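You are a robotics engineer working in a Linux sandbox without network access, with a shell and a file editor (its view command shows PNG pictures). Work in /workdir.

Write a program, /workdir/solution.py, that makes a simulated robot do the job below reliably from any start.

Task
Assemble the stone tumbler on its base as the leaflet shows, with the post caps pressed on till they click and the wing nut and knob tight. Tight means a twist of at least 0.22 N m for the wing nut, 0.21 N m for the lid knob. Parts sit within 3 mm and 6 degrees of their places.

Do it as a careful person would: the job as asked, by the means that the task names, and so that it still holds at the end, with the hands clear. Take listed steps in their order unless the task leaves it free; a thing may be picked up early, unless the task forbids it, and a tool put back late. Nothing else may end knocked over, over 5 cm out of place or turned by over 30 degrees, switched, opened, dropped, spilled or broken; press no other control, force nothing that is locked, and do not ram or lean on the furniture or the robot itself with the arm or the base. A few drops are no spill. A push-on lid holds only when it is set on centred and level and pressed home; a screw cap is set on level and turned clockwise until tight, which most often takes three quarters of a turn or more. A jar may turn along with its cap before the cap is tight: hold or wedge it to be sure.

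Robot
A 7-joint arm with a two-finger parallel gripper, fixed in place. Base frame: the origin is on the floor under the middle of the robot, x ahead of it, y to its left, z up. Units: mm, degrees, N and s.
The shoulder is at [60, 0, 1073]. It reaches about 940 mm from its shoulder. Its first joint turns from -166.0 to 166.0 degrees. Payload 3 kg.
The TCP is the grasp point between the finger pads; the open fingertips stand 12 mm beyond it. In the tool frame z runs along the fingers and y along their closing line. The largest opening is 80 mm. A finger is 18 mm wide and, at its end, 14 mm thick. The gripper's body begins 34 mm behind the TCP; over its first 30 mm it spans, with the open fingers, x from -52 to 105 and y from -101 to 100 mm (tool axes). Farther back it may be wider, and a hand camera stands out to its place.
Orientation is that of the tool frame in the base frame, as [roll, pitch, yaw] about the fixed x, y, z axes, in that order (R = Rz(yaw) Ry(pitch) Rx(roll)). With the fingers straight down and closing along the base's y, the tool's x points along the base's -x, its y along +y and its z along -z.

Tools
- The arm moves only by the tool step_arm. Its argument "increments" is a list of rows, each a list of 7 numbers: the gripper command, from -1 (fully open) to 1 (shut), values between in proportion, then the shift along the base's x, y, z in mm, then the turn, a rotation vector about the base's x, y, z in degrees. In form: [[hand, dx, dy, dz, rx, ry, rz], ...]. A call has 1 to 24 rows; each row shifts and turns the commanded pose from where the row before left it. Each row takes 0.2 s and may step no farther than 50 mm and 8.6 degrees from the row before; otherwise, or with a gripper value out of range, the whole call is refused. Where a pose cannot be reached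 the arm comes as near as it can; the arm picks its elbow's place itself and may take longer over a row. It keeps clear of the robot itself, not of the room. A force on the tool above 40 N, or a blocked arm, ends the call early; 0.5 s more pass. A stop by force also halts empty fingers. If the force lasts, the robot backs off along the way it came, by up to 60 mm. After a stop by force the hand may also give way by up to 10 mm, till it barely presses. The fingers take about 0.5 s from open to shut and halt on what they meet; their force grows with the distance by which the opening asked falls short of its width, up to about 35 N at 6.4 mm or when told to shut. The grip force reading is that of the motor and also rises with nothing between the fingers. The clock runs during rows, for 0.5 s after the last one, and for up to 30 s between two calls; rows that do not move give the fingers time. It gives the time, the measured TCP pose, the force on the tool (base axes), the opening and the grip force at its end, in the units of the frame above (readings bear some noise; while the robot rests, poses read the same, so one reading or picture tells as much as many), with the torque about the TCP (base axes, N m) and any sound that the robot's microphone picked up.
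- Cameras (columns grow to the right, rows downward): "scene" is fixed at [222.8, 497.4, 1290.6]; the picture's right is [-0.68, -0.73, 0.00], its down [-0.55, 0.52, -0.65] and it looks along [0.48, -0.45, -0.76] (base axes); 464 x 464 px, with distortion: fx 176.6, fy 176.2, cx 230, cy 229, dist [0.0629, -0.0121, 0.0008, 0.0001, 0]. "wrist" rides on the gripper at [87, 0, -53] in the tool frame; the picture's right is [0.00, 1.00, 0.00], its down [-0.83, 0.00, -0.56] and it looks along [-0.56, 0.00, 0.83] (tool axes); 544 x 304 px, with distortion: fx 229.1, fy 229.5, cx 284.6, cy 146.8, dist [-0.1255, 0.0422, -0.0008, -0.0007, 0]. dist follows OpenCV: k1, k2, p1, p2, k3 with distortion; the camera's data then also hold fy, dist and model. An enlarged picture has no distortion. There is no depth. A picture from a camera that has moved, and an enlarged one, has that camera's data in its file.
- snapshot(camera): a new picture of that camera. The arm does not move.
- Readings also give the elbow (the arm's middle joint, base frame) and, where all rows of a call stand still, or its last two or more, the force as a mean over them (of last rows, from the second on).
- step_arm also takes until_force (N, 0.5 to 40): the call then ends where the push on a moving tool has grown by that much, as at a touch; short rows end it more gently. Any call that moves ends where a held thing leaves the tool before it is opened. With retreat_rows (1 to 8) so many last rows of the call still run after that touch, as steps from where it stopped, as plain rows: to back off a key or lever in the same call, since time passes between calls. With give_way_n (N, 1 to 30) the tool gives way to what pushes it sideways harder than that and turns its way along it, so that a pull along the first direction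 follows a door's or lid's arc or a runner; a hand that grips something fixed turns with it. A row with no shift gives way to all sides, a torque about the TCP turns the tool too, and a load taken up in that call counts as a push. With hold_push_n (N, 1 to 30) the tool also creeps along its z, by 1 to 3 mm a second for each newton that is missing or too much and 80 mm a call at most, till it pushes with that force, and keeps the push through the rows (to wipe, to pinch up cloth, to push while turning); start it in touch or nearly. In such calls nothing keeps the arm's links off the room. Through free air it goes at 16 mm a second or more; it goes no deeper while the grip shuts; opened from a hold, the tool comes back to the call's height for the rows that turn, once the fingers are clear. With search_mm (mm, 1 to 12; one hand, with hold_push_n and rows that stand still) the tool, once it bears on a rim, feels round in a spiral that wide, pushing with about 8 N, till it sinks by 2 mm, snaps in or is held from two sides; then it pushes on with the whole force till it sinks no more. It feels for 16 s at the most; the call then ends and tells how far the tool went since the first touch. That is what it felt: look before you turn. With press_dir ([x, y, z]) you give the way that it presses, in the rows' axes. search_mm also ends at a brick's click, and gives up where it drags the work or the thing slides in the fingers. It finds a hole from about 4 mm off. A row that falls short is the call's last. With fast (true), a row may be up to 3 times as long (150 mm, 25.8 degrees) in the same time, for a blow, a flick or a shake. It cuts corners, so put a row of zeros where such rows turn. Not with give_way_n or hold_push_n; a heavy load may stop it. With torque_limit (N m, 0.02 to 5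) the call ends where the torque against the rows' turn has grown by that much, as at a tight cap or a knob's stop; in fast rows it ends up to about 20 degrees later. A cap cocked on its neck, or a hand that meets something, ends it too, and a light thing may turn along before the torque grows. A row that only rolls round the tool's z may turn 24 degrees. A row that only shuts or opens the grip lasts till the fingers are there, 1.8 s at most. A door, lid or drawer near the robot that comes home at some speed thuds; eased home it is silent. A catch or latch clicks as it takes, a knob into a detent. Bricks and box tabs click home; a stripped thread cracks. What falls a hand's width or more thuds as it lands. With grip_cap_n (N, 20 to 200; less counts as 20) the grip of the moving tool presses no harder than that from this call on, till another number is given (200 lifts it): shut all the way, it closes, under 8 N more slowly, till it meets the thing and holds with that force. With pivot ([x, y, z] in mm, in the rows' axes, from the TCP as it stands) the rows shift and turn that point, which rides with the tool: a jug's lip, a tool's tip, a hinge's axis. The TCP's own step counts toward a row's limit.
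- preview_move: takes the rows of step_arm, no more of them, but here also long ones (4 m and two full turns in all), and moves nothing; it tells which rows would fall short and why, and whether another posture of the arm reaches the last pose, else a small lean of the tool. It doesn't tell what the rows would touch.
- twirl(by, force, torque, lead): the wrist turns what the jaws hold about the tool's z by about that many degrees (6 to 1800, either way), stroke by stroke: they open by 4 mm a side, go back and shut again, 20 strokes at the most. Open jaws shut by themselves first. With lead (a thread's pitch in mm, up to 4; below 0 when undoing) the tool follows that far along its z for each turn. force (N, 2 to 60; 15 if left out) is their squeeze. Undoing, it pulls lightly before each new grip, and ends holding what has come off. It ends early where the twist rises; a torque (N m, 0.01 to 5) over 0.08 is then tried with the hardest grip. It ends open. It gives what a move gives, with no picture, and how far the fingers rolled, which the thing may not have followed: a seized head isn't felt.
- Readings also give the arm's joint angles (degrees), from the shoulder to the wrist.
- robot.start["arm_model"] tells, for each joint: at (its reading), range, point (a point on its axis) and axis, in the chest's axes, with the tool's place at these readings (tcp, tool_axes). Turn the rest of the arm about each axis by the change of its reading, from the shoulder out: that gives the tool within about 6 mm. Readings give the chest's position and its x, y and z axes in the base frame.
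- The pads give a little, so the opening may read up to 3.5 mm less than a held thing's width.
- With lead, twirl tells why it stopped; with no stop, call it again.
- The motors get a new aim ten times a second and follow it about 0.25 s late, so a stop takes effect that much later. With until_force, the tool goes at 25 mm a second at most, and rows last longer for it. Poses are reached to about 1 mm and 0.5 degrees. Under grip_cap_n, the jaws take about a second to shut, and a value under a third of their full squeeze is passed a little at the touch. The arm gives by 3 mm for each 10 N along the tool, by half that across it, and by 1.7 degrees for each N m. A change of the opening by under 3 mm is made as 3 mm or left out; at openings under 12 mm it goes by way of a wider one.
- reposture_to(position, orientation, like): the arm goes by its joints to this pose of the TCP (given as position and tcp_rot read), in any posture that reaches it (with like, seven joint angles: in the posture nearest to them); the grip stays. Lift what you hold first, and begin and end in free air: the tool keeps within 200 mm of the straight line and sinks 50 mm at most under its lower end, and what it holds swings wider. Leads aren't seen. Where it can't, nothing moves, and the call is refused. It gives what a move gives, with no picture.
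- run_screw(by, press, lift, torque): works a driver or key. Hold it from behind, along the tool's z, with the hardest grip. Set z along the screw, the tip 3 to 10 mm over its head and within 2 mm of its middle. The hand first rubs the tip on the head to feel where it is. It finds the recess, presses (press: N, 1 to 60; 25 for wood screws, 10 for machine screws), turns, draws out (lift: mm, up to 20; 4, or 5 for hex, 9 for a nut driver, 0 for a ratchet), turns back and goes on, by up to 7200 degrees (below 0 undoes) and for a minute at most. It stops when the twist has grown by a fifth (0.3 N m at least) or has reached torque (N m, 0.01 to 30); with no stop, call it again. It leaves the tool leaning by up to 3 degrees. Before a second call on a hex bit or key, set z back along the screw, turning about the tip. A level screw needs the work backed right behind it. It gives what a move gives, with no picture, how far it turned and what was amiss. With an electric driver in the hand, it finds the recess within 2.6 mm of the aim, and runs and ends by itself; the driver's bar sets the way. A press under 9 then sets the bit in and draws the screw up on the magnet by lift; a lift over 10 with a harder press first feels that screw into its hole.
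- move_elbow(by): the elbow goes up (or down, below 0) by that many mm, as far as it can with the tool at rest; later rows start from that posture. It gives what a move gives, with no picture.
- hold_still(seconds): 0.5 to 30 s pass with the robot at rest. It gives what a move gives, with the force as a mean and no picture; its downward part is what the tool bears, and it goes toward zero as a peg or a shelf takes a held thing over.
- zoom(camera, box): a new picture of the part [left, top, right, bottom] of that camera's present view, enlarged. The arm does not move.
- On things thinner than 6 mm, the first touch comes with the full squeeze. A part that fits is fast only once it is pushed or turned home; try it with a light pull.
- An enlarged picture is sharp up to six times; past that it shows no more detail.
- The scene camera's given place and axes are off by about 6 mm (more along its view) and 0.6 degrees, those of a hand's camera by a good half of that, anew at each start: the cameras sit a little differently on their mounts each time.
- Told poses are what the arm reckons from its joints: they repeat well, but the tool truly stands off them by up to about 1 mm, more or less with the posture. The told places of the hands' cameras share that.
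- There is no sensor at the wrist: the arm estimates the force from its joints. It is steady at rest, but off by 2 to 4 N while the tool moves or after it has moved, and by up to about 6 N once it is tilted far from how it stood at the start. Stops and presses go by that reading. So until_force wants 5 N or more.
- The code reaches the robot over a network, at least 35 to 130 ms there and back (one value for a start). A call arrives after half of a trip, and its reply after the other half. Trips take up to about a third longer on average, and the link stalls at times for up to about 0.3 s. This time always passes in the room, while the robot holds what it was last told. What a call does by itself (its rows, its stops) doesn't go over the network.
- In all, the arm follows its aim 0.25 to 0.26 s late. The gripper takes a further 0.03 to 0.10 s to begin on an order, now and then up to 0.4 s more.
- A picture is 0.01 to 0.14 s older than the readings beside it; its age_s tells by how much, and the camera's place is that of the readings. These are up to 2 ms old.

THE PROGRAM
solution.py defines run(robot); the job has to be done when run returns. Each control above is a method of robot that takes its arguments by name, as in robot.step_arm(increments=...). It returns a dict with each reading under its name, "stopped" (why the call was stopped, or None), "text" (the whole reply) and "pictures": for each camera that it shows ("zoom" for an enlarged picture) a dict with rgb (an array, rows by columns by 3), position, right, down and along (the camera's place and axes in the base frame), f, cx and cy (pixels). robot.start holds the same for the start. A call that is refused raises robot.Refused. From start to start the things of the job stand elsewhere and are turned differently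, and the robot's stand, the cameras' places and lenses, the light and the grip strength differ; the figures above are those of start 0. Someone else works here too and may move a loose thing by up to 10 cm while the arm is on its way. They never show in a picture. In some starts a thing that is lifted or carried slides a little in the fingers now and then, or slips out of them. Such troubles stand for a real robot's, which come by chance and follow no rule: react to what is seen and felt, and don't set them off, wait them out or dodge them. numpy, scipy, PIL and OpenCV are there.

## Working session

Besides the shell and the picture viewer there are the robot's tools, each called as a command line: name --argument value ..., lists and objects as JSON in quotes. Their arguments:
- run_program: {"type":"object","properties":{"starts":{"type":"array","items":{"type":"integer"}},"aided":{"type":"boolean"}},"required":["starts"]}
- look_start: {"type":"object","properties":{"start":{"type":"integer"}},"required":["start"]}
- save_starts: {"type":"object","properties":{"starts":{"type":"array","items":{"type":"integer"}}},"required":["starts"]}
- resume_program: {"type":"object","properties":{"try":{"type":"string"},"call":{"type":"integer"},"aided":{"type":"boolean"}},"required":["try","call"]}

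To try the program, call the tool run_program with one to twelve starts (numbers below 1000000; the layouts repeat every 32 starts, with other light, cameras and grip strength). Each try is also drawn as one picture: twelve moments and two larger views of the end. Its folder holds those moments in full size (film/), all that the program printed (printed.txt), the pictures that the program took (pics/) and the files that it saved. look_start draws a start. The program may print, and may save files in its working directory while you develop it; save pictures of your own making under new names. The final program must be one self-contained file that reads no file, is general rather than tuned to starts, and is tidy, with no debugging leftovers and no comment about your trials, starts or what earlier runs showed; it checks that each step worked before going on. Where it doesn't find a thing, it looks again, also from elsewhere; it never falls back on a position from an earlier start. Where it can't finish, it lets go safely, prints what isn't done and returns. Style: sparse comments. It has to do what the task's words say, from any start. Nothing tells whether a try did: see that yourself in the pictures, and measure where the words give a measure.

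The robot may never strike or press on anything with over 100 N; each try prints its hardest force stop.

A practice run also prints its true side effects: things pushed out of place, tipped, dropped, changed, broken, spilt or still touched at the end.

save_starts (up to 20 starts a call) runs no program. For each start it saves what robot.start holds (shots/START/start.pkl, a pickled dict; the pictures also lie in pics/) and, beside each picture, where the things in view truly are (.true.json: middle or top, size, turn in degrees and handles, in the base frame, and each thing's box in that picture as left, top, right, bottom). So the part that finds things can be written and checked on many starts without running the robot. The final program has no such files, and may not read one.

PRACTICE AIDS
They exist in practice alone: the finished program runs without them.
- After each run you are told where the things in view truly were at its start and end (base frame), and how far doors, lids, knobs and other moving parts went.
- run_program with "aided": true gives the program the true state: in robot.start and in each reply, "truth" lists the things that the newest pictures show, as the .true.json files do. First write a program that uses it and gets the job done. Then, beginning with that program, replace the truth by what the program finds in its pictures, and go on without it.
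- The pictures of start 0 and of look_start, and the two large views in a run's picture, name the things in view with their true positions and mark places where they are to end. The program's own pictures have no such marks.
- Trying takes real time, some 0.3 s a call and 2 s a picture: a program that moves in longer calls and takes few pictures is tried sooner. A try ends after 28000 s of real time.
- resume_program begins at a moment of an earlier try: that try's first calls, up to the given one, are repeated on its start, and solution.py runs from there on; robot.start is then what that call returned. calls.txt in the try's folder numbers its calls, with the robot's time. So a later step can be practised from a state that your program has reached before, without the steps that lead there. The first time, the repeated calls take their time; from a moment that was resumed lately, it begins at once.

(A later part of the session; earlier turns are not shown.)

```bash
cd /workdir; cat p1_geom.py p2_vision.py
```

```text
"""Assembles the stone tumbler: finds the parts by their outlines and stacks them in the leaflet's order."""
from collections import Counter
from contextlib import suppress
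from functools import cache, cached_property, reduce
from itertools import accumulate, product
from typing import NamedTuple

import cv2
import numpy as np
from scipy.optimize import least_squares
from scipy.spatial import ConvexHull, KDTree
from scipy.spatial.transform import Rotation

TABLE = 730.0
SHOULDER = np.array([60.0, 0.0, 1073.0])


class Trouble(Exception):
    """A step did not work."""


# ---------------------------------------------------------------- poses (4 x 4; mm, degrees)

def twist(move=(0, 0, 0), turn=(0, 0, 0)):
    pose = np.eye(4)
    pose[:3, :3] = Rotation.from_rotvec(turn, degrees=True).as_matrix()
    pose[:3, 3] = move
    return pose


def untwist(pose):
    return np.r_[pose[:3, 3], Rotation.from_matrix(pose[:3, :3]).as_rotvec(degrees=True)]


def frame(x=0.0, y=0.0, z=0.0, yaw=0.0):
    return twist((x, y, z), (0, 0, yaw))


def apply(pose, points):
    return np.asarray(points, float) @ pose[:3, :3].T + pose[:3, 3]


def inv(pose):
    return np.linalg.inv(pose)


def unit(v):
    return v / np.maximum(np.linalg.norm(v, axis=-1, keepdims=True), 1e-9)


def wrap(angle, period=360.0):
    return (angle + period / 2) % period - period / 2


def heading(v):
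    return np.degrees(np.arctan2(v[..., 1], v[..., 0]))


def azimuth(point):
    return heading(np.asarray(point)[..., :2] - SHOULDER[:2])


def lean_of(pose):
    return np.degrees(np.arccos(np.clip(pose[2, 2], -1, 1)))


def apart(a, b):
    return np.linalg.norm(a[:2, 3] - b[:2, 3])


def span(reach, step):
    return np.arange(-int(reach / step), int(reach / step) + 1) * float(step)


DOWN = np.diag([-1.0, 1.0, -1.0, 1.0])


def hand_pose(point, yaw, tilt=0.0):
    """Fingers down; at yaw 0 the camera is on the -x side, and a positive tilt raises it."""
    return frame(*point, yaw) @ DOWN @ twist(turn=(0, tilt, 0))


def yaw_of(tool):
    r = tool @ DOWN
    return np.degrees(np.arctan2(r[..., 1, 0] - r[..., 0, 1], r[..., 0, 0] + r[..., 1, 1]))


# ---------------------------------------------------------------- shapes

class Lathe:
    """A solid of revolution; the profile runs anticlockwise in (r, z), and bends by over `crease` degrees show."""

    def __init__(self, profile, at=(0, 0, 0), crease=32):
        self.profile = np.array(profile, float)
        self.at = np.r_[at, 0.0][:3]
        self.run = np.roll(self.profile, -1, 0) - self.profile
        self.normal = unit(self.run[:, ::-1] * (1, -1))
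        self.sharp = (self.normal * np.roll(self.normal, 1, 0)).sum(1) < np.cos(np.radians(crease))
        size = (self.profile.max(0) * 10 + 12).astype(int)
        mask = np.zeros(size[::-1], np.uint8)
        cv2.fillPoly(mask, [np.round(self.profile * 10 + (0, 5)).astype(np.int32)], 1)
        self.mask = cv2.erode(mask, np.ones((5, 5))) > 0

    def contains(self, points):
        p = points - self.at
        col = np.minimum(np.hypot(p[..., 0], p[..., 1]) * 10 + 0.5, self.mask.shape[1] - 1)
        row = np.clip(p[..., 2] * 10 + 5.5, 0, self.mask.shape[0] - 1)
        return self.mask[row.astype(int), col.astype(int)]

    def skin(self, step):
        rings = np.vstack([np.linspace(p, p + d, int(np.hypot(*d) / step) + 2) for p, d in zip(self.profile, self.run)])
        return np.vstack([circle(r, z, n=int(2 * np.pi * r / step) + 1) for r, z in rings]) + self.at

    def edges(self, eye, step):
        eye = eye - self.at
        rho, toward = np.hypot(eye[0], eye[1]) + 1e-6, np.arctan2(eye[1], eye[0])
        for i, ((r, z), (dr, dz), (nr, nz)) in enumerate(zip(self.profile, self.run, self.normal)):
            if r > 0:
                a = np.linspace(0, 2 * np.pi, max(12, int(2 * np.pi * r / step)), endpoint=False)
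                front = [n[0] * (rho * np.cos(a - toward) - r) + n[1] * (eye[2] - z) > 0
                         for n in self.normal[[i - 1, i]]]
                a = a[front[0] | front[1] if self.sharp[i] else front[0] ^ front[1]]
                yield (self.at + np.c_[r * np.cos(a), r * np.sin(a), z + 0 * a],
                       np.c_[-np.sin(a), np.cos(a), 0 * a])
            if nr > 0.05 and abs(r + nz / nr * (z - eye[2])) < rho:
                side = np.arccos((r + nz / nr * (z - eye[2])) / rho)
                for a in (toward - side, toward + side):
                    out = np.array([np.cos(a), np.sin(a), 0])
                    start = self.at + r * out + (0, 0, z)
                    yield along(start, start + dr * out + (0, 0, dz), step)


class Hull:
    """The convex hull of some points."""

    def __init__(self, points):
        hull = ConvexHull(points)
        self.corners = hull.points[hull.vertices]
        self.planes = np.unique(hull.equations.round(4), axis=0)
        self.lines = []
        for f, others in enumerate(hull.neighbors):
            for k, g in enumerate(others):
                normals = hull.equations[[f, g], :3]
                if f < g and normals[0] @ normals[1] < 0.9999:
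                    self.lines.append((*hull.points[np.delete(hull.simplices[f], k)], normals))

    def contains(self, points):
        return (points @ self.planes[:, :3].T + self.planes[:, 3]).max(-1) < -0.15

    def skin(self, step):
        axes = [np.linspace(a, b, int((b - a) / step) + 2) for a, b in zip(self.corners.min(0), self.corners.max(0))]
        points = np.stack(np.meshgrid(*axes), -1).reshape(-1, 3)
        depth = reduce(np.maximum, (points @ plane[:3] + plane[3] for plane in self.planes))
        points = points[np.abs(depth) < step / 2]
        beyond = points @ self.planes[:, :3].T + self.planes[:, 3]
        faces = points - beyond.max(1, keepdims=True) * self.planes[beyond.argmax(1), :3]
        return np.vstack([faces, self.corners, *(along(a, b, step)[0] for a, b, _ in self.lines)])

    def edges(self, eye, step):
        for a, b, normals in self.lines:
            front = normals @ (eye - a) > 0
            if front[0] != front[1] or (front[0] and normals[0] @ normals[1] < 0.92):
                yield along(a, b, step)


class Wire:
    """Lines without a body."""

    def __init__(self, lines):
        self.lines = np.array(lines, float)

    def contains(self, points):
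        return np.zeros(points.shape[:-1], bool)

    def edges(self, eye, step):
        for a, b in self.lines:
            yield along(a, b, min(step, np.linalg.norm(b - a)))


class Opening(Wire):
    """Something cut out of a solid; only its rim is drawn."""

    def __init__(self, solid, rim):
        super().__init__(list(zip(rim, np.roll(rim, 1, 0))))
        self.contains = solid.contains


def along(a, b, step):
    n = int(np.linalg.norm(b - a) / step + 0.5)
    return a + (np.arange(n)[:, None] + 0.5) / max(n, 1) * (b - a), np.tile(unit(b - a), (n, 1))


class Shape:
    def __init__(self, solids, openings=()):
        self.solids, self.openings = solids, openings

    def contains(self, points):
        inside = np.any([s.contains(points) for s in self.solids], 0)
        for opening in self.openings:
            inside &= ~opening.contains(points)
        return inside

    @cache
    def skin(self, step):
        return np.vstack([s.skin(step) for s in self.solids])

    def edges(self, eye, step):
        pieces = [e for s in (*self.solids, *self.openings) for e in s.edges(eye, step)]
        return np.vstack([p for p, _ in pieces]), np.vstack([t for _, t in pieces])


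class Tipped:
    """A shape that has fallen over by that angle, its top toward x."""

    def __init__(self, shape, angle):
        turn = twist(turn=(0, angle, 0)) @ frame(yaw=90)
        points = apply(turn, shape.skin(2.5))
        self.shape, self.pose = shape, frame(-(points[:, 0].min() + points[:, 0].max()) / 2, 0, -points[:, 2].min()) @ turn

    def contains(self, points):
        return self.shape.contains(apply(inv(self.pose), points))

    def skin(self, step):
        return apply(self.pose, self.shape.skin(step))

    def edges(self, eye, step):
        points, tangents = self.shape.edges(apply(inv(self.pose), eye), step)
        return apply(self.pose, points), tangents @ self.pose[:3, :3].T


def square(half, z):
    return [(half, half, z), (-half, half, z), (-half, -half, z), (half, -half, z)]


def circle(r, z, at=(0, 0), n=16):
    a = np.arange(n) * 2 * np.pi / n
    return np.c_[at[0] + r * np.cos(a), at[1] + r * np.sin(a), z + 0 * a]


def box(xs, ys, zs):
    return Hull(list(product(xs, ys, zs)))


def ring(outer, inner, height, bevel=0.7):
    return Lathe([(inner, 0), (outer - bevel, 0), (outer, bevel), (outer, height - bevel),
                  (outer - bevel, height), (inner, height)])


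def rounded_block(half, height, r):
    arc = np.radians([0, 22.5, 45, 67.5, 90])
    ball = [(np.cos(a) * np.cos(b), np.sin(a) * np.cos(b), np.sin(b)) for a in arc for b in arc]
    corner = np.array(ball) * r + (half - r, half - r, height / 2 - r)
    return Hull(np.vstack([corner * s for s in product((1, -1), repeat=3)]) + (0, 0, height / 2))


POSTS = [p[:2] for p in square(50, 0)]
POST_TOP, SHAFT_TOP, ROD_TOP = 103.0, 68.0, 129.0
WING = [(8, 2), (14, 2), (22, 9), (21, 18.8), (15, 18.8), (8, 12)]
ROD = [(0, 4), (6.8, 4), (6.8, 51), (4.8, 53), (4.8, 70.5), (2.8, 72.5), (2.8, 114), (2.95, 114),
       (2.95, 127.8), (1.95, ROD_TOP), (0, ROD_TOP)]

SHAPES = {
    'base': Shape([rounded_block(75, 50, 5), Hull(square(5, 50) + square(5, 65) + square(3.5, SHAFT_TOP))] +
                  [Lathe([(0, 50), (4, 50), (4, 100), (2.5, POST_TOP), (0, POST_TOP)], p) for p in POSTS]),
    'spring': Shape([Lathe([(6.3, 0.5), (8.2, 0.5), (9, 2), (9, 32), (8.2, 33.5), (6.3, 33.5)], crease=120)]),
    'coupling': Shape([Hull(square(13.85, 0) + square(13.85, 32.9))],
                      [Opening(Hull(square(5.9, -1) + square(5.9, 34)), square(5.6, 33))]),
    'platform': Shape([Hull(square(65.9, 0) + square(65.9, 4)), Lathe(ROD)],
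                      [Opening(Lathe([(0, 0), (5.3, 0), (5.3, 5), (0, 5)], p), circle(5.1, 4, p)) for p in POSTS]),
    'cap': Shape([Lathe([(4.2, 0), (8.9, 0), (8.9, 17), (8.2, 18.8), (6.5, 20), (0, 20), (0, 14), (4.2, 14)], crease=60)]),
    'cushion': Shape([ring(27, 7.65, 10)]),
    'bowl': Shape([Lathe([(7.4, 0), (40, 0), (58, 14), (69, 32), (73.6, 52), (73.6, 75), (69.7, 75), (69.7, 52),
                          (65, 33), (55, 17), (38, 4), (27, 4), (15, 40), (7.4, 40)])]),
    'spacer': Shape([ring(14, 5.5, 10)]),
    'nut': Shape([ring(9.6, 5.25, 12)] + [Hull([(s * r, y, z) for r, z in WING for y in (-2, 2)]) for s in (1, -1)]),
    'lid': Shape([Lathe([(3.4, 0), (69, 0), (69, 6), (75, 6), (75, 10), (18, 10), (18, 28), (3.4, 28)])]),
    'washer': Shape([ring(12, 3.5, 10)]),
    'knob': Shape([Lathe([(3.3, 0), (15.5, 0), (15.5, 11), (15, 15.3), (14.2, 17), (12.5, 18), (0, 18), (0, 14), (3.3, 14)], crease=60)]),
}
SHAPES.update({f'lying {kind}': Tipped(SHAPES[kind], 90) for kind in ('spring', 'coupling', 'cap', 'spacer', 'nut', 'washer', 'knob')})
SHAPES.update({f'upturned {kind}': Tipped(SHAPES[kind], 180) for kind in ('cap', 'nut', 'knob')})


@cache
def finger_shape(gap):
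    solids = []
    for s in (1, -1):
        y = gap / 2
        solids.append(box((-9.5, 9.5), (s * (y - 0.5), s * (y + 15)), (-7, 12.7)))
        solids.append(Hull([(x, s * (y + dy), z) for x in (-11, 11) for dy, z in
                            ((6, -6), (16, -5), (27, -24), (27, -42), (8, -42), (9, -24))]))
    return Shape(solids)


def pad_lines(gap):
    """The crisp edges of the fingertips."""
    x, top, tip = 8.8, -5.8, 9.3
    lines = np.array([[(x, 1.5, tip), (x, 13.2, tip)], [(x, 1.5, top), (x, 8.5, top)], [(-x, 1.5, top), (-x, 7.5, top)],
                      *([(x, y, top + 1), (x, y, tip - 1)] for y in (9.46, 14.26))]) + (0, gap / 2, 0)
    return Shape([Wire(lines), Wire(lines * (1, -1, 1))])


# ---------------------------------------------------------------- pictures

class View:
    """A picture with its camera; `hidden_by` lists the (shape, pose) pairs that ride with the camera."""

    def __init__(self, picture, mount=np.eye(4), hidden_by=()):
        u, _, v = np.linalg.svd(np.c_[picture['right'], picture['down'], picture['along']])
        self.told = np.r_[np.c_[u @ v, picture['position']], [[0, 0, 0, 1]]]
        self.pose = self.told @ mount
        self.focal = np.array([picture['f'], picture.get('fy', picture['f'])])
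        self.centre = np.array([picture['cx'], picture['cy']])
        self.dist = np.array(picture.get('dist', np.zeros(5)), float)
        self.rgb = np.asarray(picture['rgb'])
        self.size = np.array(self.rgb.shape[1::-1])
        self.hidden_by = list(hidden_by)

    @property
    def eye(self):
        return self.pose[:3, 3]

    def project(self, points):
        q = (points - self.eye) @ self.pose[:3, :3]
        xy = q[..., :2] / np.maximum(q[..., 2:], 1e-3)
        if self.dist.any():
            k1, k2, p1, p2, k3 = self.dist
            x, y = np.clip(xy[..., 0], -2.5, 2.5), np.clip(xy[..., 1], -2.5, 2.5)
            r = x * x + y * y
            gain = 1 + r * (k1 + r * (k2 + r * k3))
            xy = np.where((r < 5)[..., None], np.stack([x * gain + 2 * p1 * x * y + p2 * (r + 2 * x * x),
                                                        y * gain + p1 * (r + 2 * y * y) + 2 * p2 * x * y], -1), 99)
        return self.centre + self.focal * xy

    def within(self, uv, margin=3):
        return ((uv >= margin) & (uv < self.size - 1 - margin)).all(-1)

    def box(self, points):
        uv = np.clip(self.project(np.asarray(points)), 0, self.size)
        half = np.maximum((uv.max(0) - uv.min(0)) / 2, self.size / 12)
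        middle = np.clip((uv.max(0) + uv.min(0)) / 2, half, self.size - half)
        return [float(v) for v in (*(middle - half), *(middle + half))]

    def scale(self, point):
        """Pixels per mm at that point."""
        return self.focal[0] / max((point - self.eye) @ self.pose[:3, 2], 20)

    @cached_property
    def tones(self):
        """Log brightness, red against green, and green against blue."""
        r, g, b = cv2.split(np.log(cv2.GaussianBlur(self.rgb.astype(np.float32), (0, 0), 0.8) + 8))
        return cv2.merge([(r + g + b) / 3, r - g, g - b])

    @cached_property
    def clear(self):
        """1 where the fingers don't hide the scene, else 0."""
        mask = np.ones(self.rgb.shape[:2], np.float32)
        for shape, pose in self.hidden_by:
            for solid in shape.solids:
                corners = self.project(apply(pose, solid.corners)).round().astype(np.int32)
                cv2.fillConvexPoly(mask, cv2.convexHull(corners), 0)
        return mask


def sample(image, uv):
    uv = uv.astype(np.float32)
    return cv2.remap(image, uv[..., 0], uv[..., 1], cv2.INTER_LINEAR, borderMode=cv2.BORDER_REPLICATE)


def slopes(tones, blur=0.0):
    """Gradients as complex numbers, in units of what bare surfaces show."""
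    if blur > 0.3:
        tones = cv2.GaussianBlur(tones, (0, 0), blur)
    g = cv2.Scharr(tones, cv2.CV_32F, 1, 0) + 1j * cv2.Scharr(tones, cv2.CV_32F, 0, 1)
    size = np.linalg.norm(g[::3, ::3], axis=-1)
    return g / (2.5 * np.median(size[size > 0]) + 0.01)


def edge_field(tones, blur=0.0):
    """Edge direction as a doubled angle, of length 0 (no edge) to 1."""
    g = slopes(tones, blur)
    return (g * g).sum(-1) / ((np.abs(g) ** 2).sum(-1) + 1)


RAY_STEPS = np.r_[0.5, 1, 1.6, 2.3, np.arange(3, 30, 1.5), np.arange(30, 150, 3)]


def in_sight(points, eye, blockers):
    rays = points[:, None] + unit(eye - points)[:, None] * RAY_STEPS[:, None]
    seen = np.ones(len(points), bool)
    for shape, pose in blockers:
        seen[seen] = ~shape.contains(apply(inv(pose), rays[seen])).any(1)
    return seen


def outline(shape, pose, view, blockers=(), count=300):
    """Points and directions (base frame) of the edges that this view should show."""
    eye = apply(inv(pose), view.eye)
    length = 3.0 * view.within(view.project(apply(pose, shape.edges(eye, 3.0)[0]))).sum()
    step = max(length / count, 1.5 / view.scale(pose[:3, 3]))
    points, tangents = shape.edges(eye, step)
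    points, tangents = apply(pose, points), tangents @ pose[:3, :3].T
    keep = view.within(view.project(points))
    keep[keep] = in_sight(points[keep], view.eye, [(shape, pose), *view.hidden_by, *blockers])
    return points[keep], tangents[keep]


def best_match(shape, poses, views, blockers=(), step=1.0):
    """The pose whose outline lies best on the pictures' edges; the poses lie about `step` mm apart."""
    poses = np.array(poses)
    middle = poses[len(poses) // 2]
    scores, total = np.zeros(len(poses)), 1
    for view in views:
        points, tangents = outline(shape, middle, view, blockers, 200)
        if len(points) < 10:
            continue
        field = edge_field(view.tones, 0.45 * step * view.scale(points.mean(0)))
        field = cv2.merge([field.real, field.imag])
        ends = [apply(inv(middle), p) for p in (points, points + 0.1 * tangents)]
        a, b = (view.project(p @ poses[:, :3, :3].transpose(0, 2, 1) + poses[:, None, :3, 3]) for p in ends)
        t, f = unit(b - a), sample(field, a)
        agree = f[..., 0] * (t[..., 1] ** 2 - t[..., 0] ** 2) - 2 * f[..., 1] * t[..., 0] * t[..., 1]
        scores += (agree * view.within(a)).sum(1)
        total += len(points)
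    return poses[scores.argmax()], scores.max() / total


def edge_candidates(view, points, tangents, reach):
    """Edges across each outline point: their offsets (px), their strengths, and the outline's normals."""
    uv = view.project(points)
    t = unit(view.project(points + 0.1 * tangents) - uv)
    normals = t[:, ::-1] * (1, -1)
    s = span(reach + 1, 0.5)
    g = slopes(view.tones)
    line = uv[:, None] + s[:, None] * normals[:, None]
    across = sum(sample(part, line + k * t[:, None]) * normals[:, None, axis, None]
                 for axis, part in enumerate((g.real.copy(), g.imag.copy())) for k in (-2, 0, 2))
    size = np.linalg.norm(across, axis=-1) / 3
    a, b, c = size[:, :-2], size[:, 1:-1], size[:, 2:]
    offsets = s[1:-1] + 0.25 * np.clip((a - c) / np.minimum(a - 2 * b + c, -1e-6), -2, 2)
    return offsets, ((b > a) & (b >= c)) * b * b / (b * b + 1), normals


class Fit:
    """Pulls a shape's outline onto the edges in some views.

    The pose may shift and turn in the axes of `about`, by roughly `freedom` (three mm, three degrees).
    `quality` is the share of the outline that then lies on an edge.
    """

    def __init__(self, shape, pose, views, freedom, about=None, blockers=(), reach=1.5, count=500):
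        about = pose if about is None else about
        prior = np.diag(1 / np.maximum(freedom, 1e-4) ** 2)
        nudges = [about @ twist(e[:3], e[3:]) @ inv(about) for e in 0.01 * np.eye(6)]
        self.pose, self.quality, self.information, self.points = pose, 0.0, prior, 0
        x = np.zeros(6)
        for width in (reach, reach / 2, reach / 4):
            rows = []
            for view in views:
                points, tangents = outline(shape, self.pose, view, blockers, count)
                if len(points) >= 10:
                    px = max(width * view.scale(points.mean(0)), 1.5)
                    offsets, strengths, normals = edge_candidates(view, points, tangents, 2 * px)
                    uv = view.project(points)
                    rates = np.array([((view.project(apply(n, points)) - uv) * normals).sum(1) for n in nudges]).T * 100
                    rows.append((offsets, strengths, rates, px))
            if not rows:
                return
            dx = np.zeros(6)
            for shrink in np.repeat([0.7, 0.5, 0.35], 4):
                self.information, pull = prior.copy(), -prior @ x
                for offsets, strengths, rates, px in rows:
                    sigma = max(shrink * px, 0.7)
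                    w = strengths * np.exp(-0.5 * ((offsets - (rates @ dx)[:, None]) / sigma) ** 2)
                    mass = w.sum(1)
                    weight = mass / (mass + 0.3) / (4 * sigma ** 2)
                    self.information += (rates.T * weight) @ rates
                    pull += (rates.T * weight) @ ((w * offsets).sum(1) / (mass + 1e-9))
                dx = np.linalg.solve(self.information, pull)
            x += dx
            self.pose = about @ twist(x[:3], x[3:]) @ inv(about) @ pose
        hits = np.concatenate([(s * np.exp(-0.5 * ((o - (r @ dx)[:, None]) / max(1.0, 0.6 * px)) ** 2)).max(1)
                               for o, s, r, px in rows])
        self.quality, self.points = hits.mean(), len(hits)
```

```bash
cd /workdir; cat p3_arm.py p4_find.py
```

```text
# ---------------------------------------------------------------- the arm

YAW_RANGE = (-108.0, 198.0)
STRIDE = 45.0
UPPER_ARM, LOWER_ARM, FLANGE, LINK_RADIUS = 326.6, 392.8, 207.0, 55.0
FOREARM = np.array([(0, -5), (0, 35), (0, 75), (50, 72), (100, 62), (150, 45), (200, 22), *product(range(50, 400, 50), [0])])


def unwound(yaw, point):
    """The yaw, counted so that the last joint stays within its travel at that point."""
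    middle = azimuth(point) + np.mean(YAW_RANGE)
    return middle + wrap(yaw - middle)


def raised(pose, dz):
    return frame(z=dz) @ pose


class Linkage:
    """The arm's joints, which get from pose to pose with the least turning that will do."""

    def __init__(self, start):
        model, chest = start['arm_model'], np.array(start['chest position'])
        self.zero, self.limits = np.array(model['at']), np.array(model['range']).T
        self.points, self.axes = model['point'] + chest, unit(np.array(model['axis']))
        self.tool = twist(model['tcp'] + chest, Rotation.from_matrix(np.array(model['tool_axes']).T).as_rotvec(degrees=True))

    def place(self, angles):
        """The tool's pose, a point on each joint's axis, and these axes."""
        moved, points, axes = np.eye(4), [], []
        for point, axis, turn in zip(self.points, self.axes, Rotation.from_rotvec(
                self.axes * (angles - self.zero)[:, None], degrees=True).as_matrix()):
            points.append(apply(moved, point))
            axes.append(moved[:3, :3] @ axis)
            moved = moved @ np.vstack([np.c_[turn, point - turn @ point], (0, 0, 0, 1)])
        return moved @ self.tool, np.array(points), np.array(axes)

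    def step(self, angles, goal, swivel=0.0):
        """The angles at a pose nearby; `swivel` swings the elbow to the right on top of that."""
        for push in (swivel, 0):
            tool, points, axes = self.place(angles)
            rates = np.c_[np.cross(axes, tool[:3, 3] - points) / 1000, axes].T
            error = np.r_[np.degrees((goal - tool)[:3, 3] / 1000), untwist(goal @ inv(tool))[3:]]
            idle = np.linalg.svd(rates)[2][-1]
            leftward = np.cross(points[3] - SHOULDER, points[5] - SHOULDER) @ (idle[:3] @ np.cross(axes[:3], points[3] - SHOULDER))
            turns = rates.T @ np.linalg.solve(rates @ rates.T + 1e-4 * np.eye(6), error)
            angles = np.clip(angles + turns - push * np.sign(leftward) * idle, *self.limits)
        return angles

    def foresee(self, angles, poses):
        """The angles at each pose, the centres of balls that cover wrist and forearm, and the elbow's last offset to the left."""
        track, balls = [], []
        for pose in poses:
            angles = self.step(angles, pose)
            tool, points, axes = self.place(angles)
            track.append(angles)
            balls += [(apply(tool, (0, 0, -FLANGE)) + points[5]) / 2, *(points[5] + FOREARM @ [-axes[4], axes[5]])]
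        return np.array(track), np.array(balls), (points[3] - SHOULDER) @ unit(np.cross((0, 0, 1), points[5] - SHOULDER))


class Arm:
    """`pose` and `aim` are those of the fingers, which stand `offset` off the told TCP."""

    def __init__(self, robot):
        self.robot, self.grip, self.heard = robot, -1.0, ''
        self.mount = self.offset = np.eye(4)
        self.linkage = Linkage(robot.start)
        self.read(robot.start)
        self.aim = self.pose
        self.lens = robot.start['pictures']['wrist']
        self.bracket = inv(self.pose) @ View(self.lens).told

    def read(self, reply):
        self.reply = reply
        turn = Rotation.from_euler('xyz', reply['tcp_rot'], degrees=True)
        self.pose = twist(reply['position'], turn.as_rotvec(degrees=True)) @ self.offset
        self.gap, self.angles = reply['finger_gap'], np.array(reply['joint angles'])
        self.force = np.array(reply.get('mean force', reply['ft_force']))
        self.heard += str(reply.get('heard', ''))
        self.stopped = reply['stopped'] or next((key for key in reply if key.startswith('out of reach')), None)

    def adjust(self, mount, offset):
        self.mount, self.offset = mount, offset
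        self.pose, self.aim, self.bracket = self.pose @ offset, self.aim @ offset, inv(offset) @ self.bracket

    @property
    def point(self):
        return self.pose[:3, 3]

    def follow(self, poses, rest=1, **options):
        """Commands these poses, one after the other. False if the arm stopped on the way."""
        rows = []
        for pose in poses:
            shift, turn = ((pose - self.aim) @ inv(self.offset))[:3, 3], untwist(pose @ inv(self.aim))[3:]
            n = int(max(np.linalg.norm(shift) / 49.5, np.linalg.norm(turn) / 8.5)) + 1
            rows += [[self.grip, *(shift / n).tolist(), *(turn / n).tolist()]] * n
            self.aim = pose
        rows += [[self.grip] + [0.0] * 6] * rest
        for first in range(0, len(rows), 24):
            self.read(self.robot.step_arm(increments=rows[first:first + 24], **options))
            if self.stopped:
                self.aim = self.pose
                if 'blocked' in self.stopped:
                    raise Trouble('the arm is blocked')
                return False
        return True

    def line(self, start, goal, step=STRIDE, turn_step=8.2):
        """Poses along a straight line, the yaw going the way that the last joint allows."""
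        yaws = [unwound(yaw_of(p), p[:3, 3]) for p in (start, goal)]
        leans = [untwist(frame(yaw=-y) @ p @ DOWN)[3:] for y, p in zip(yaws, (start, goal))]
        turn = abs(yaws[1] - yaws[0]) + np.linalg.norm(leans[1] - leans[0])
        n = int(np.ceil(max(np.linalg.norm(goal[:3, 3] - start[:3, 3]) / step, turn / turn_step, 0.01)))
        shares = np.arange(1, n + 1) / n
        if n > 2 and step > 10:
            shares = np.r_[0.4 / n, shares[:-1], 1 - 0.4 / n, 1]
        return [frame(*((1 - s) * start[:3, 3] + s * goal[:3, 3]), (1 - s) * yaws[0] + s * yaws[1])
                @ twist(turn=(1 - s) * leans[0] + s * leans[1]) @ DOWN for s in shares]

    def path(self, *goals, step=STRIDE):
        poses = []
        for goal in goals:
            poses += self.line(poses[-1] if poses else self.aim, goal, step)
        return poses

    def move(self, *goals, step=STRIDE, rest=2, **options):
        return self.follow(self.path(*goals, step=step), rest, **options)

    def go(self, *goals, **options):
        if not self.move(*goals, **options):
            raise Trouble(f'the arm stopped on its way: {self.stopped}')

    def use(self, control, **options):
        """Calls a control that moves the arm by itself."""
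        self.read(getattr(self.robot, control)(**options))
        self.aim = self.pose

    def settle(self, goal, tolerance):
        """Takes out what friction leaves between the tool and the goal."""
        for _ in range(3):
            error = goal[:3, 3] - self.point
            turn = untwist(goal @ inv(self.pose))[3:]
            if np.linalg.norm(error[:2]) < tolerance and abs(error[2]) < 2 * tolerance and np.abs(turn).max() < 1.5 * tolerance:
                break
            aim = twist(turn=0.6 * turn) @ self.aim
            aim[:3, 3] = self.aim[:3, 3] + 0.8 * error
            if not self.move(aim, rest=1):
                break

    def open_to(self, gap):
        self.grip = float(np.clip(1 - gap / 40, -1, 1))
        self.follow([], 3)

    def camera(self, tool=None):
        return (self.pose if tool is None else tool) @ self.bracket @ self.mount

    def view(self, picture):
        view = View(picture, self.mount)
        view.tool, view.gap = view.told @ inv(self.bracket), self.gap
        view.hidden_by = [(finger_shape(round(self.gap)), view.tool)]
        return view

    def snapshot(self):
        return self.view(self.robot.snapshot(camera='wrist')['pictures']['wrist'])

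    def zoom(self, points):
        """An enlarged picture that holds these points."""
        view = View(self.lens)
        view.pose = self.camera()
        return self.view(self.robot.zoom(camera='wrist', box=view.box(points))['pictures']['zoom'])


# ---------------------------------------------------------------- finding things

class Look(NamedTuple):
    """How a kind of thing is told: a top face (height, inner and outer radius) and its tone against the table."""
    face: tuple
    tone: tuple
    spread: tuple
    period: float = 0


LOOKS = {
    'base': Look((47, 15, 65), (-0.3, -0.1, -0.1), (0.5, 0.05, 0.05), 90),
    'spring': Look((32, 5, 9), (-0.1, 0.1, 0.42), (0.45, 0.08, 0.18)),
    'coupling': Look((33, 8, 13), (0, 0.67, 0.07), (0.45, 0.25, 0.12), 90),
    'platform': Look((4, 20, 60), (0.3, -0.02, -0.01), (1.0, 0.06, 0.08), 90),
    'cap': Look((19, 0, 7), (-0.55, -0.03, -0.03), (0.28, 0.06, 0.06)),
    'cushion': Look((10, 10, 25), (-0.55, -0.04, -0.03), (0.25, 0.06, 0.06)),
    'bowl': Look((75, 20, 72), (-0.6, -0.36, -0.45), (0.6, 0.15, 0.18)),
    'spacer': Look((10, 7, 13), (0.2, -0.02, -0.02), (0.6, 0.06, 0.08)),
    'nut': Look((12, 6, 9), (-0.1, 0.11, 0.38), (0.45, 0.08, 0.18), 180),
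    'lid': Look((10, 25, 70), (0, 0.15, 0.73), (0.4, 0.08, 0.25)),
    'washer': Look((10, 5, 11), (0.4, -0.01, 0.02), (0.22, 0.06, 0.06)),
    'knob': Look((17, 0, 13), (-0.2, 0.7, 0.06), (0.45, 0.25, 0.12)),
}
LOOKS.update({form: LOOKS[form.split()[1]]._replace(face=face, period=period) for form, face, period in (
    ('lying spring', (15, 0, 8), 180), ('lying coupling', (27.7, 0, 13), 180), ('lying cap', (15, 0, 8), 360),
    ('lying spacer', (21, 0, 5), 180), ('lying nut', (15, 0, 7), 360), ('lying washer', (19, 0, 5), 180),
    ('lying knob', (23, 0, 8), 360), ('upturned cap', (20, 5, 9), 0), ('upturned nut', (19, 6, 9), 180),
    ('upturned knob', (18, 7, 15), 0))})


def likeness(look, contrast):
    return np.exp(-0.5 * (((contrast - look.tone) / look.spread) ** 2).sum(-1))


@cache
def stencil(kind, yaw, step):
    """The outline of the top face, as weights for an edge field."""
    points, tangents = SHAPES[kind].edges(np.array([0.01, 0.02, 1e4]), step / 2)
    keep = np.abs(points[:, 2] - LOOKS[kind].face[0]) < 8
    turn = np.exp(1j * np.radians(yaw))
    cells, tangents = (turn * (v[keep, 0] + 1j * v[keep, 1]) for v in (points / step, tangents))
    n = int(np.abs(cells).max()) + 2
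    weights = np.zeros((2 * n + 1, 2 * n + 1), np.complex64)
    np.add.at(weights, (np.round(cells.imag).astype(int) + n, np.round(cells.real).astype(int) + n), -tangents ** 2)
    return weights / len(cells)


def ground_tone(tones, size):
    middle, gain = np.median(tones[::4, ::4], (0, 1)), np.float32([60, 250, 250])
    coarse = np.clip((tones[::2, ::2] - middle) * gain + 128.5, 0, 255).astype(np.uint8)
    coarse = cv2.medianBlur(coarse, int(size / 4) * 2 + 1).astype(np.float32)
    return cv2.resize((coarse - 128) / gain + middle, tones.shape[1::-1])


def likely_places(kind, views, middle, reach, count):
    """Poses within `reach` (along x and y) of `middle` where the top face seems to show."""
    look = LOOKS[kind]
    z, inner, outer = look.face
    step = 1.25 if outer < 20 else 2.0 if outer < 50 else 3.0
    x, y = np.meshgrid(span(reach[0] + 2 * outer, step), span(reach[1] + 2 * outer, step))
    face = apply(middle, np.stack([x, y, z + 0 * x], -1))
    r = np.hypot(*np.meshgrid(span(outer, step), span(outer, step)))
    patch = np.float32((r >= inner) & (r <= outer))
    yaws = np.arange(0, look.period, 240 / outer if outer > 20 else 15) if look.period else [0]
    field, colour, weights = 0, 0, 0.1
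    for view in views:
        uv = view.project(face)
        tones = sample(view.tones, uv)
        weight = sample(view.clear, uv) * view.within(uv) * (0.05 + unit(view.eye - face)[..., 2] ** 6)
        like = likeness(look, tones - ground_tone(tones, (5 * outer + 20) / step))
        field = field + weight * edge_field(tones, 0.7)
        colour, weights = colour + weight * like, weights + weight
    edges = np.array([sum(cv2.filter2D(np.float32(part(field / weights)), -1, part(stencil(kind, yaw, step)).copy())
                          for part in (np.real, np.imag)) for yaw in yaws])
    score = (edges.max(0) + 0.05) * cv2.filter2D(colour / weights, -1, patch / patch.sum())
    score[(np.abs(x) > reach[0]) | (np.abs(y) > reach[1])] = 0
    places = []
    while len(places) < count and score.max() > 0.02:
        i = np.unravel_index(score.argmax(), score.shape)
        places.append((middle @ frame(x[i], y[i], 0, yaws[edges[:, i[0], i[1]].argmax()]), score[i]))
        score[np.hypot(x - x[i], y - y[i]) < 1.2 * outer + 5] = 0
    return places


def around(pose, reach, step, yaws=(0,), lifts=(0,)):
    return [pose @ frame(x, y, z, yaw) for x in span(reach, step) for y in span(reach, step)
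            for z in lifts for yaw in yaws]


def colour_match(kind, pose, views, blockers=()):
    look = LOOKS[kind]
    z, inner, outer = look.face
    face = apply(pose, np.vstack([circle(r, z + 1) for r in np.linspace(inner + 0.5, outer - 0.5, 3)]))
    ground = apply(pose, np.vstack([circle(outer * k + 10, z, n=30) for k in (1.2, 1.8, 2.4)]))
    likes = []
    for view in views:
        uv = view.project(face[in_sight(face, view.eye, [*view.hidden_by, *blockers])])
        tones = [sample(view.tones, p[None, view.within(p)])[0] for p in (uv, view.project(ground)) if view.within(p).sum() > 10]
        if len(tones) == 2:
            likes.append(likeness(look, np.median(tones[0], 0) - np.median(tones[1], 0)))
    return np.mean(likes) if likes else 0.0


def identify(kind, pose, views, blockers=(), reach=2.5, step=1.25):
    """The best pose near this one for a thing that stands on the table, and how well the views bear it out."""
    shape, look = SHAPES[kind], LOOKS[kind]
    views = [v for v in views if v.within(v.project(apply(pose, (0, 0, look.face[0]))))]
    views = sorted(views, key=lambda v: -unit(v.eye - pose[:3, 3])[2])[:4]
    turn = np.degrees(step / (look.face[2] + 6))
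    yaws = span(max(2.1 * turn, 2), turn) if look.period else (0,)
    pose, score = best_match(shape, around(pose, reach, step, yaws), views, blockers, step)
    return pose, score, colour_match(kind, pose, views, blockers)


def forms(kind):
    return [form for form in LOOKS if form.split()[-1] == kind]


def attitude(form, place, views, blockers):
    """The best pose of this form anywhere near the place, turned in any way, and its score."""
    shape, period = SHAPES[form], LOOKS[form].period
    rough = sorted((best_match(shape, around(place @ frame(yaw=yaw), 12, 2), views, blockers, 2)
                    for yaw in np.arange(0, period or 1, 15)), key=lambda match: -match[1])
    matches = []
    for pose, _ in rough[:4]:
        poses = around(pose, 2.4, 0.6, span(9 * bool(period), 3))
        each = [best_match(shape, poses, [view], blockers, 0.6) for view in views]
        matches.append((max(each, key=lambda match: match[1])[0], np.mean([score for _, score in each if score] or 0)))
    return max(matches, key=lambda match: match[1])


def crossing(poses, views):
    """The last pose, shifted to where the views' bearings on the thing cross."""
    across = np.array([unit((pose[:2, 3] - view.eye[:2])[::-1] * (1, -1)) for pose, view in zip(poses, views)])
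    misses = [line @ (pose - poses[-1])[:2, 3] for line, pose in zip(across, poses)]
    return frame(*np.linalg.solve(across.T @ across + 0.02 * np.eye(2), across.T @ misses)) @ poses[-1]


def sight_fingers(view):
    """The fingers' true place in the frame of the told tool pose."""
    shape = pad_lines(view.gap)
    poses = around(view.tool, 2.4, 0.4, lifts=span(3.2, 0.4))
    fit = Fit(shape, best_match(shape, poses, [view], step=0.4)[0], [view], (2, 2, 2, 0, 0, 0), reach=0.5)
    return (inv(view.tool) @ fit.pose)[:3, 3]


def calibrate(views, base, finger_views):
    """The hand camera's mounting, the fingers' offset and the base's pose that best explain these views."""
    mount, shape, fingers = np.eye(4), SHAPES['base'], []
    for first in (True, False):
        sightings = []
        for view in views:
            view.pose = view.told @ mount
            pose = best_match(shape, around(base, 9, 1.5, (-1.5, 0, 1.5), (-4, 0, 4)), [view], step=1.5)[0] if first else base
            fit = Fit(shape, pose, [view], (8, 8, 8, 2, 2, 3), reach=2.0 if first else 1.0, count=900)
            spread = np.linalg.inv(fit.information) + np.diag([0.15, 0.15, 0.3, 0.1, 0.1, 0.05]) ** 2
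            sightings.append((inv(fit.pose) @ view.pose, view.told, np.linalg.cholesky(np.linalg.inv(spread)).T))
        for view in [] if first else finger_views:
            view.pose, view.hidden_by = view.told @ mount, []
            fingers.append((apply(inv(view.pose) @ view.tool, sight_fingers(view)), inv(view.tool) @ view.told))

        def offsets(mount):
            return np.array([apply(bracket @ mount, seen) for seen, bracket in fingers]).reshape(-1, 3)

        def misfit(x):
            mount = twist(x[:3], x[3:6])
            errors = [weight @ untwist(seen @ inv(told @ mount) @ frame(*x[6:])) for seen, told, weight in sightings]
            return np.r_[np.concatenate(errors), (offsets(mount) / (1, 1, 0.15)).ravel(),
                         x[:3] / 8, x[3:6] / 0.6, (x[8] - TABLE) / 0.7]

        result = least_squares(misfit, np.r_[untwist(mount), base[:3, 3], heading(base[:2, 0])], loss='soft_l1')
        mount, base = twist(result.x[:3], result.x[3:6]), frame(*result.x[6:])
        log('cal', result.x, np.abs(result.fun).max(), np.sqrt((result.fun ** 2).mean()), offsets(mount).ravel())  #DBG
    return mount, frame(*offsets(mount).mean(0)[:2].clip(-1.2, 1.2)), base
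```

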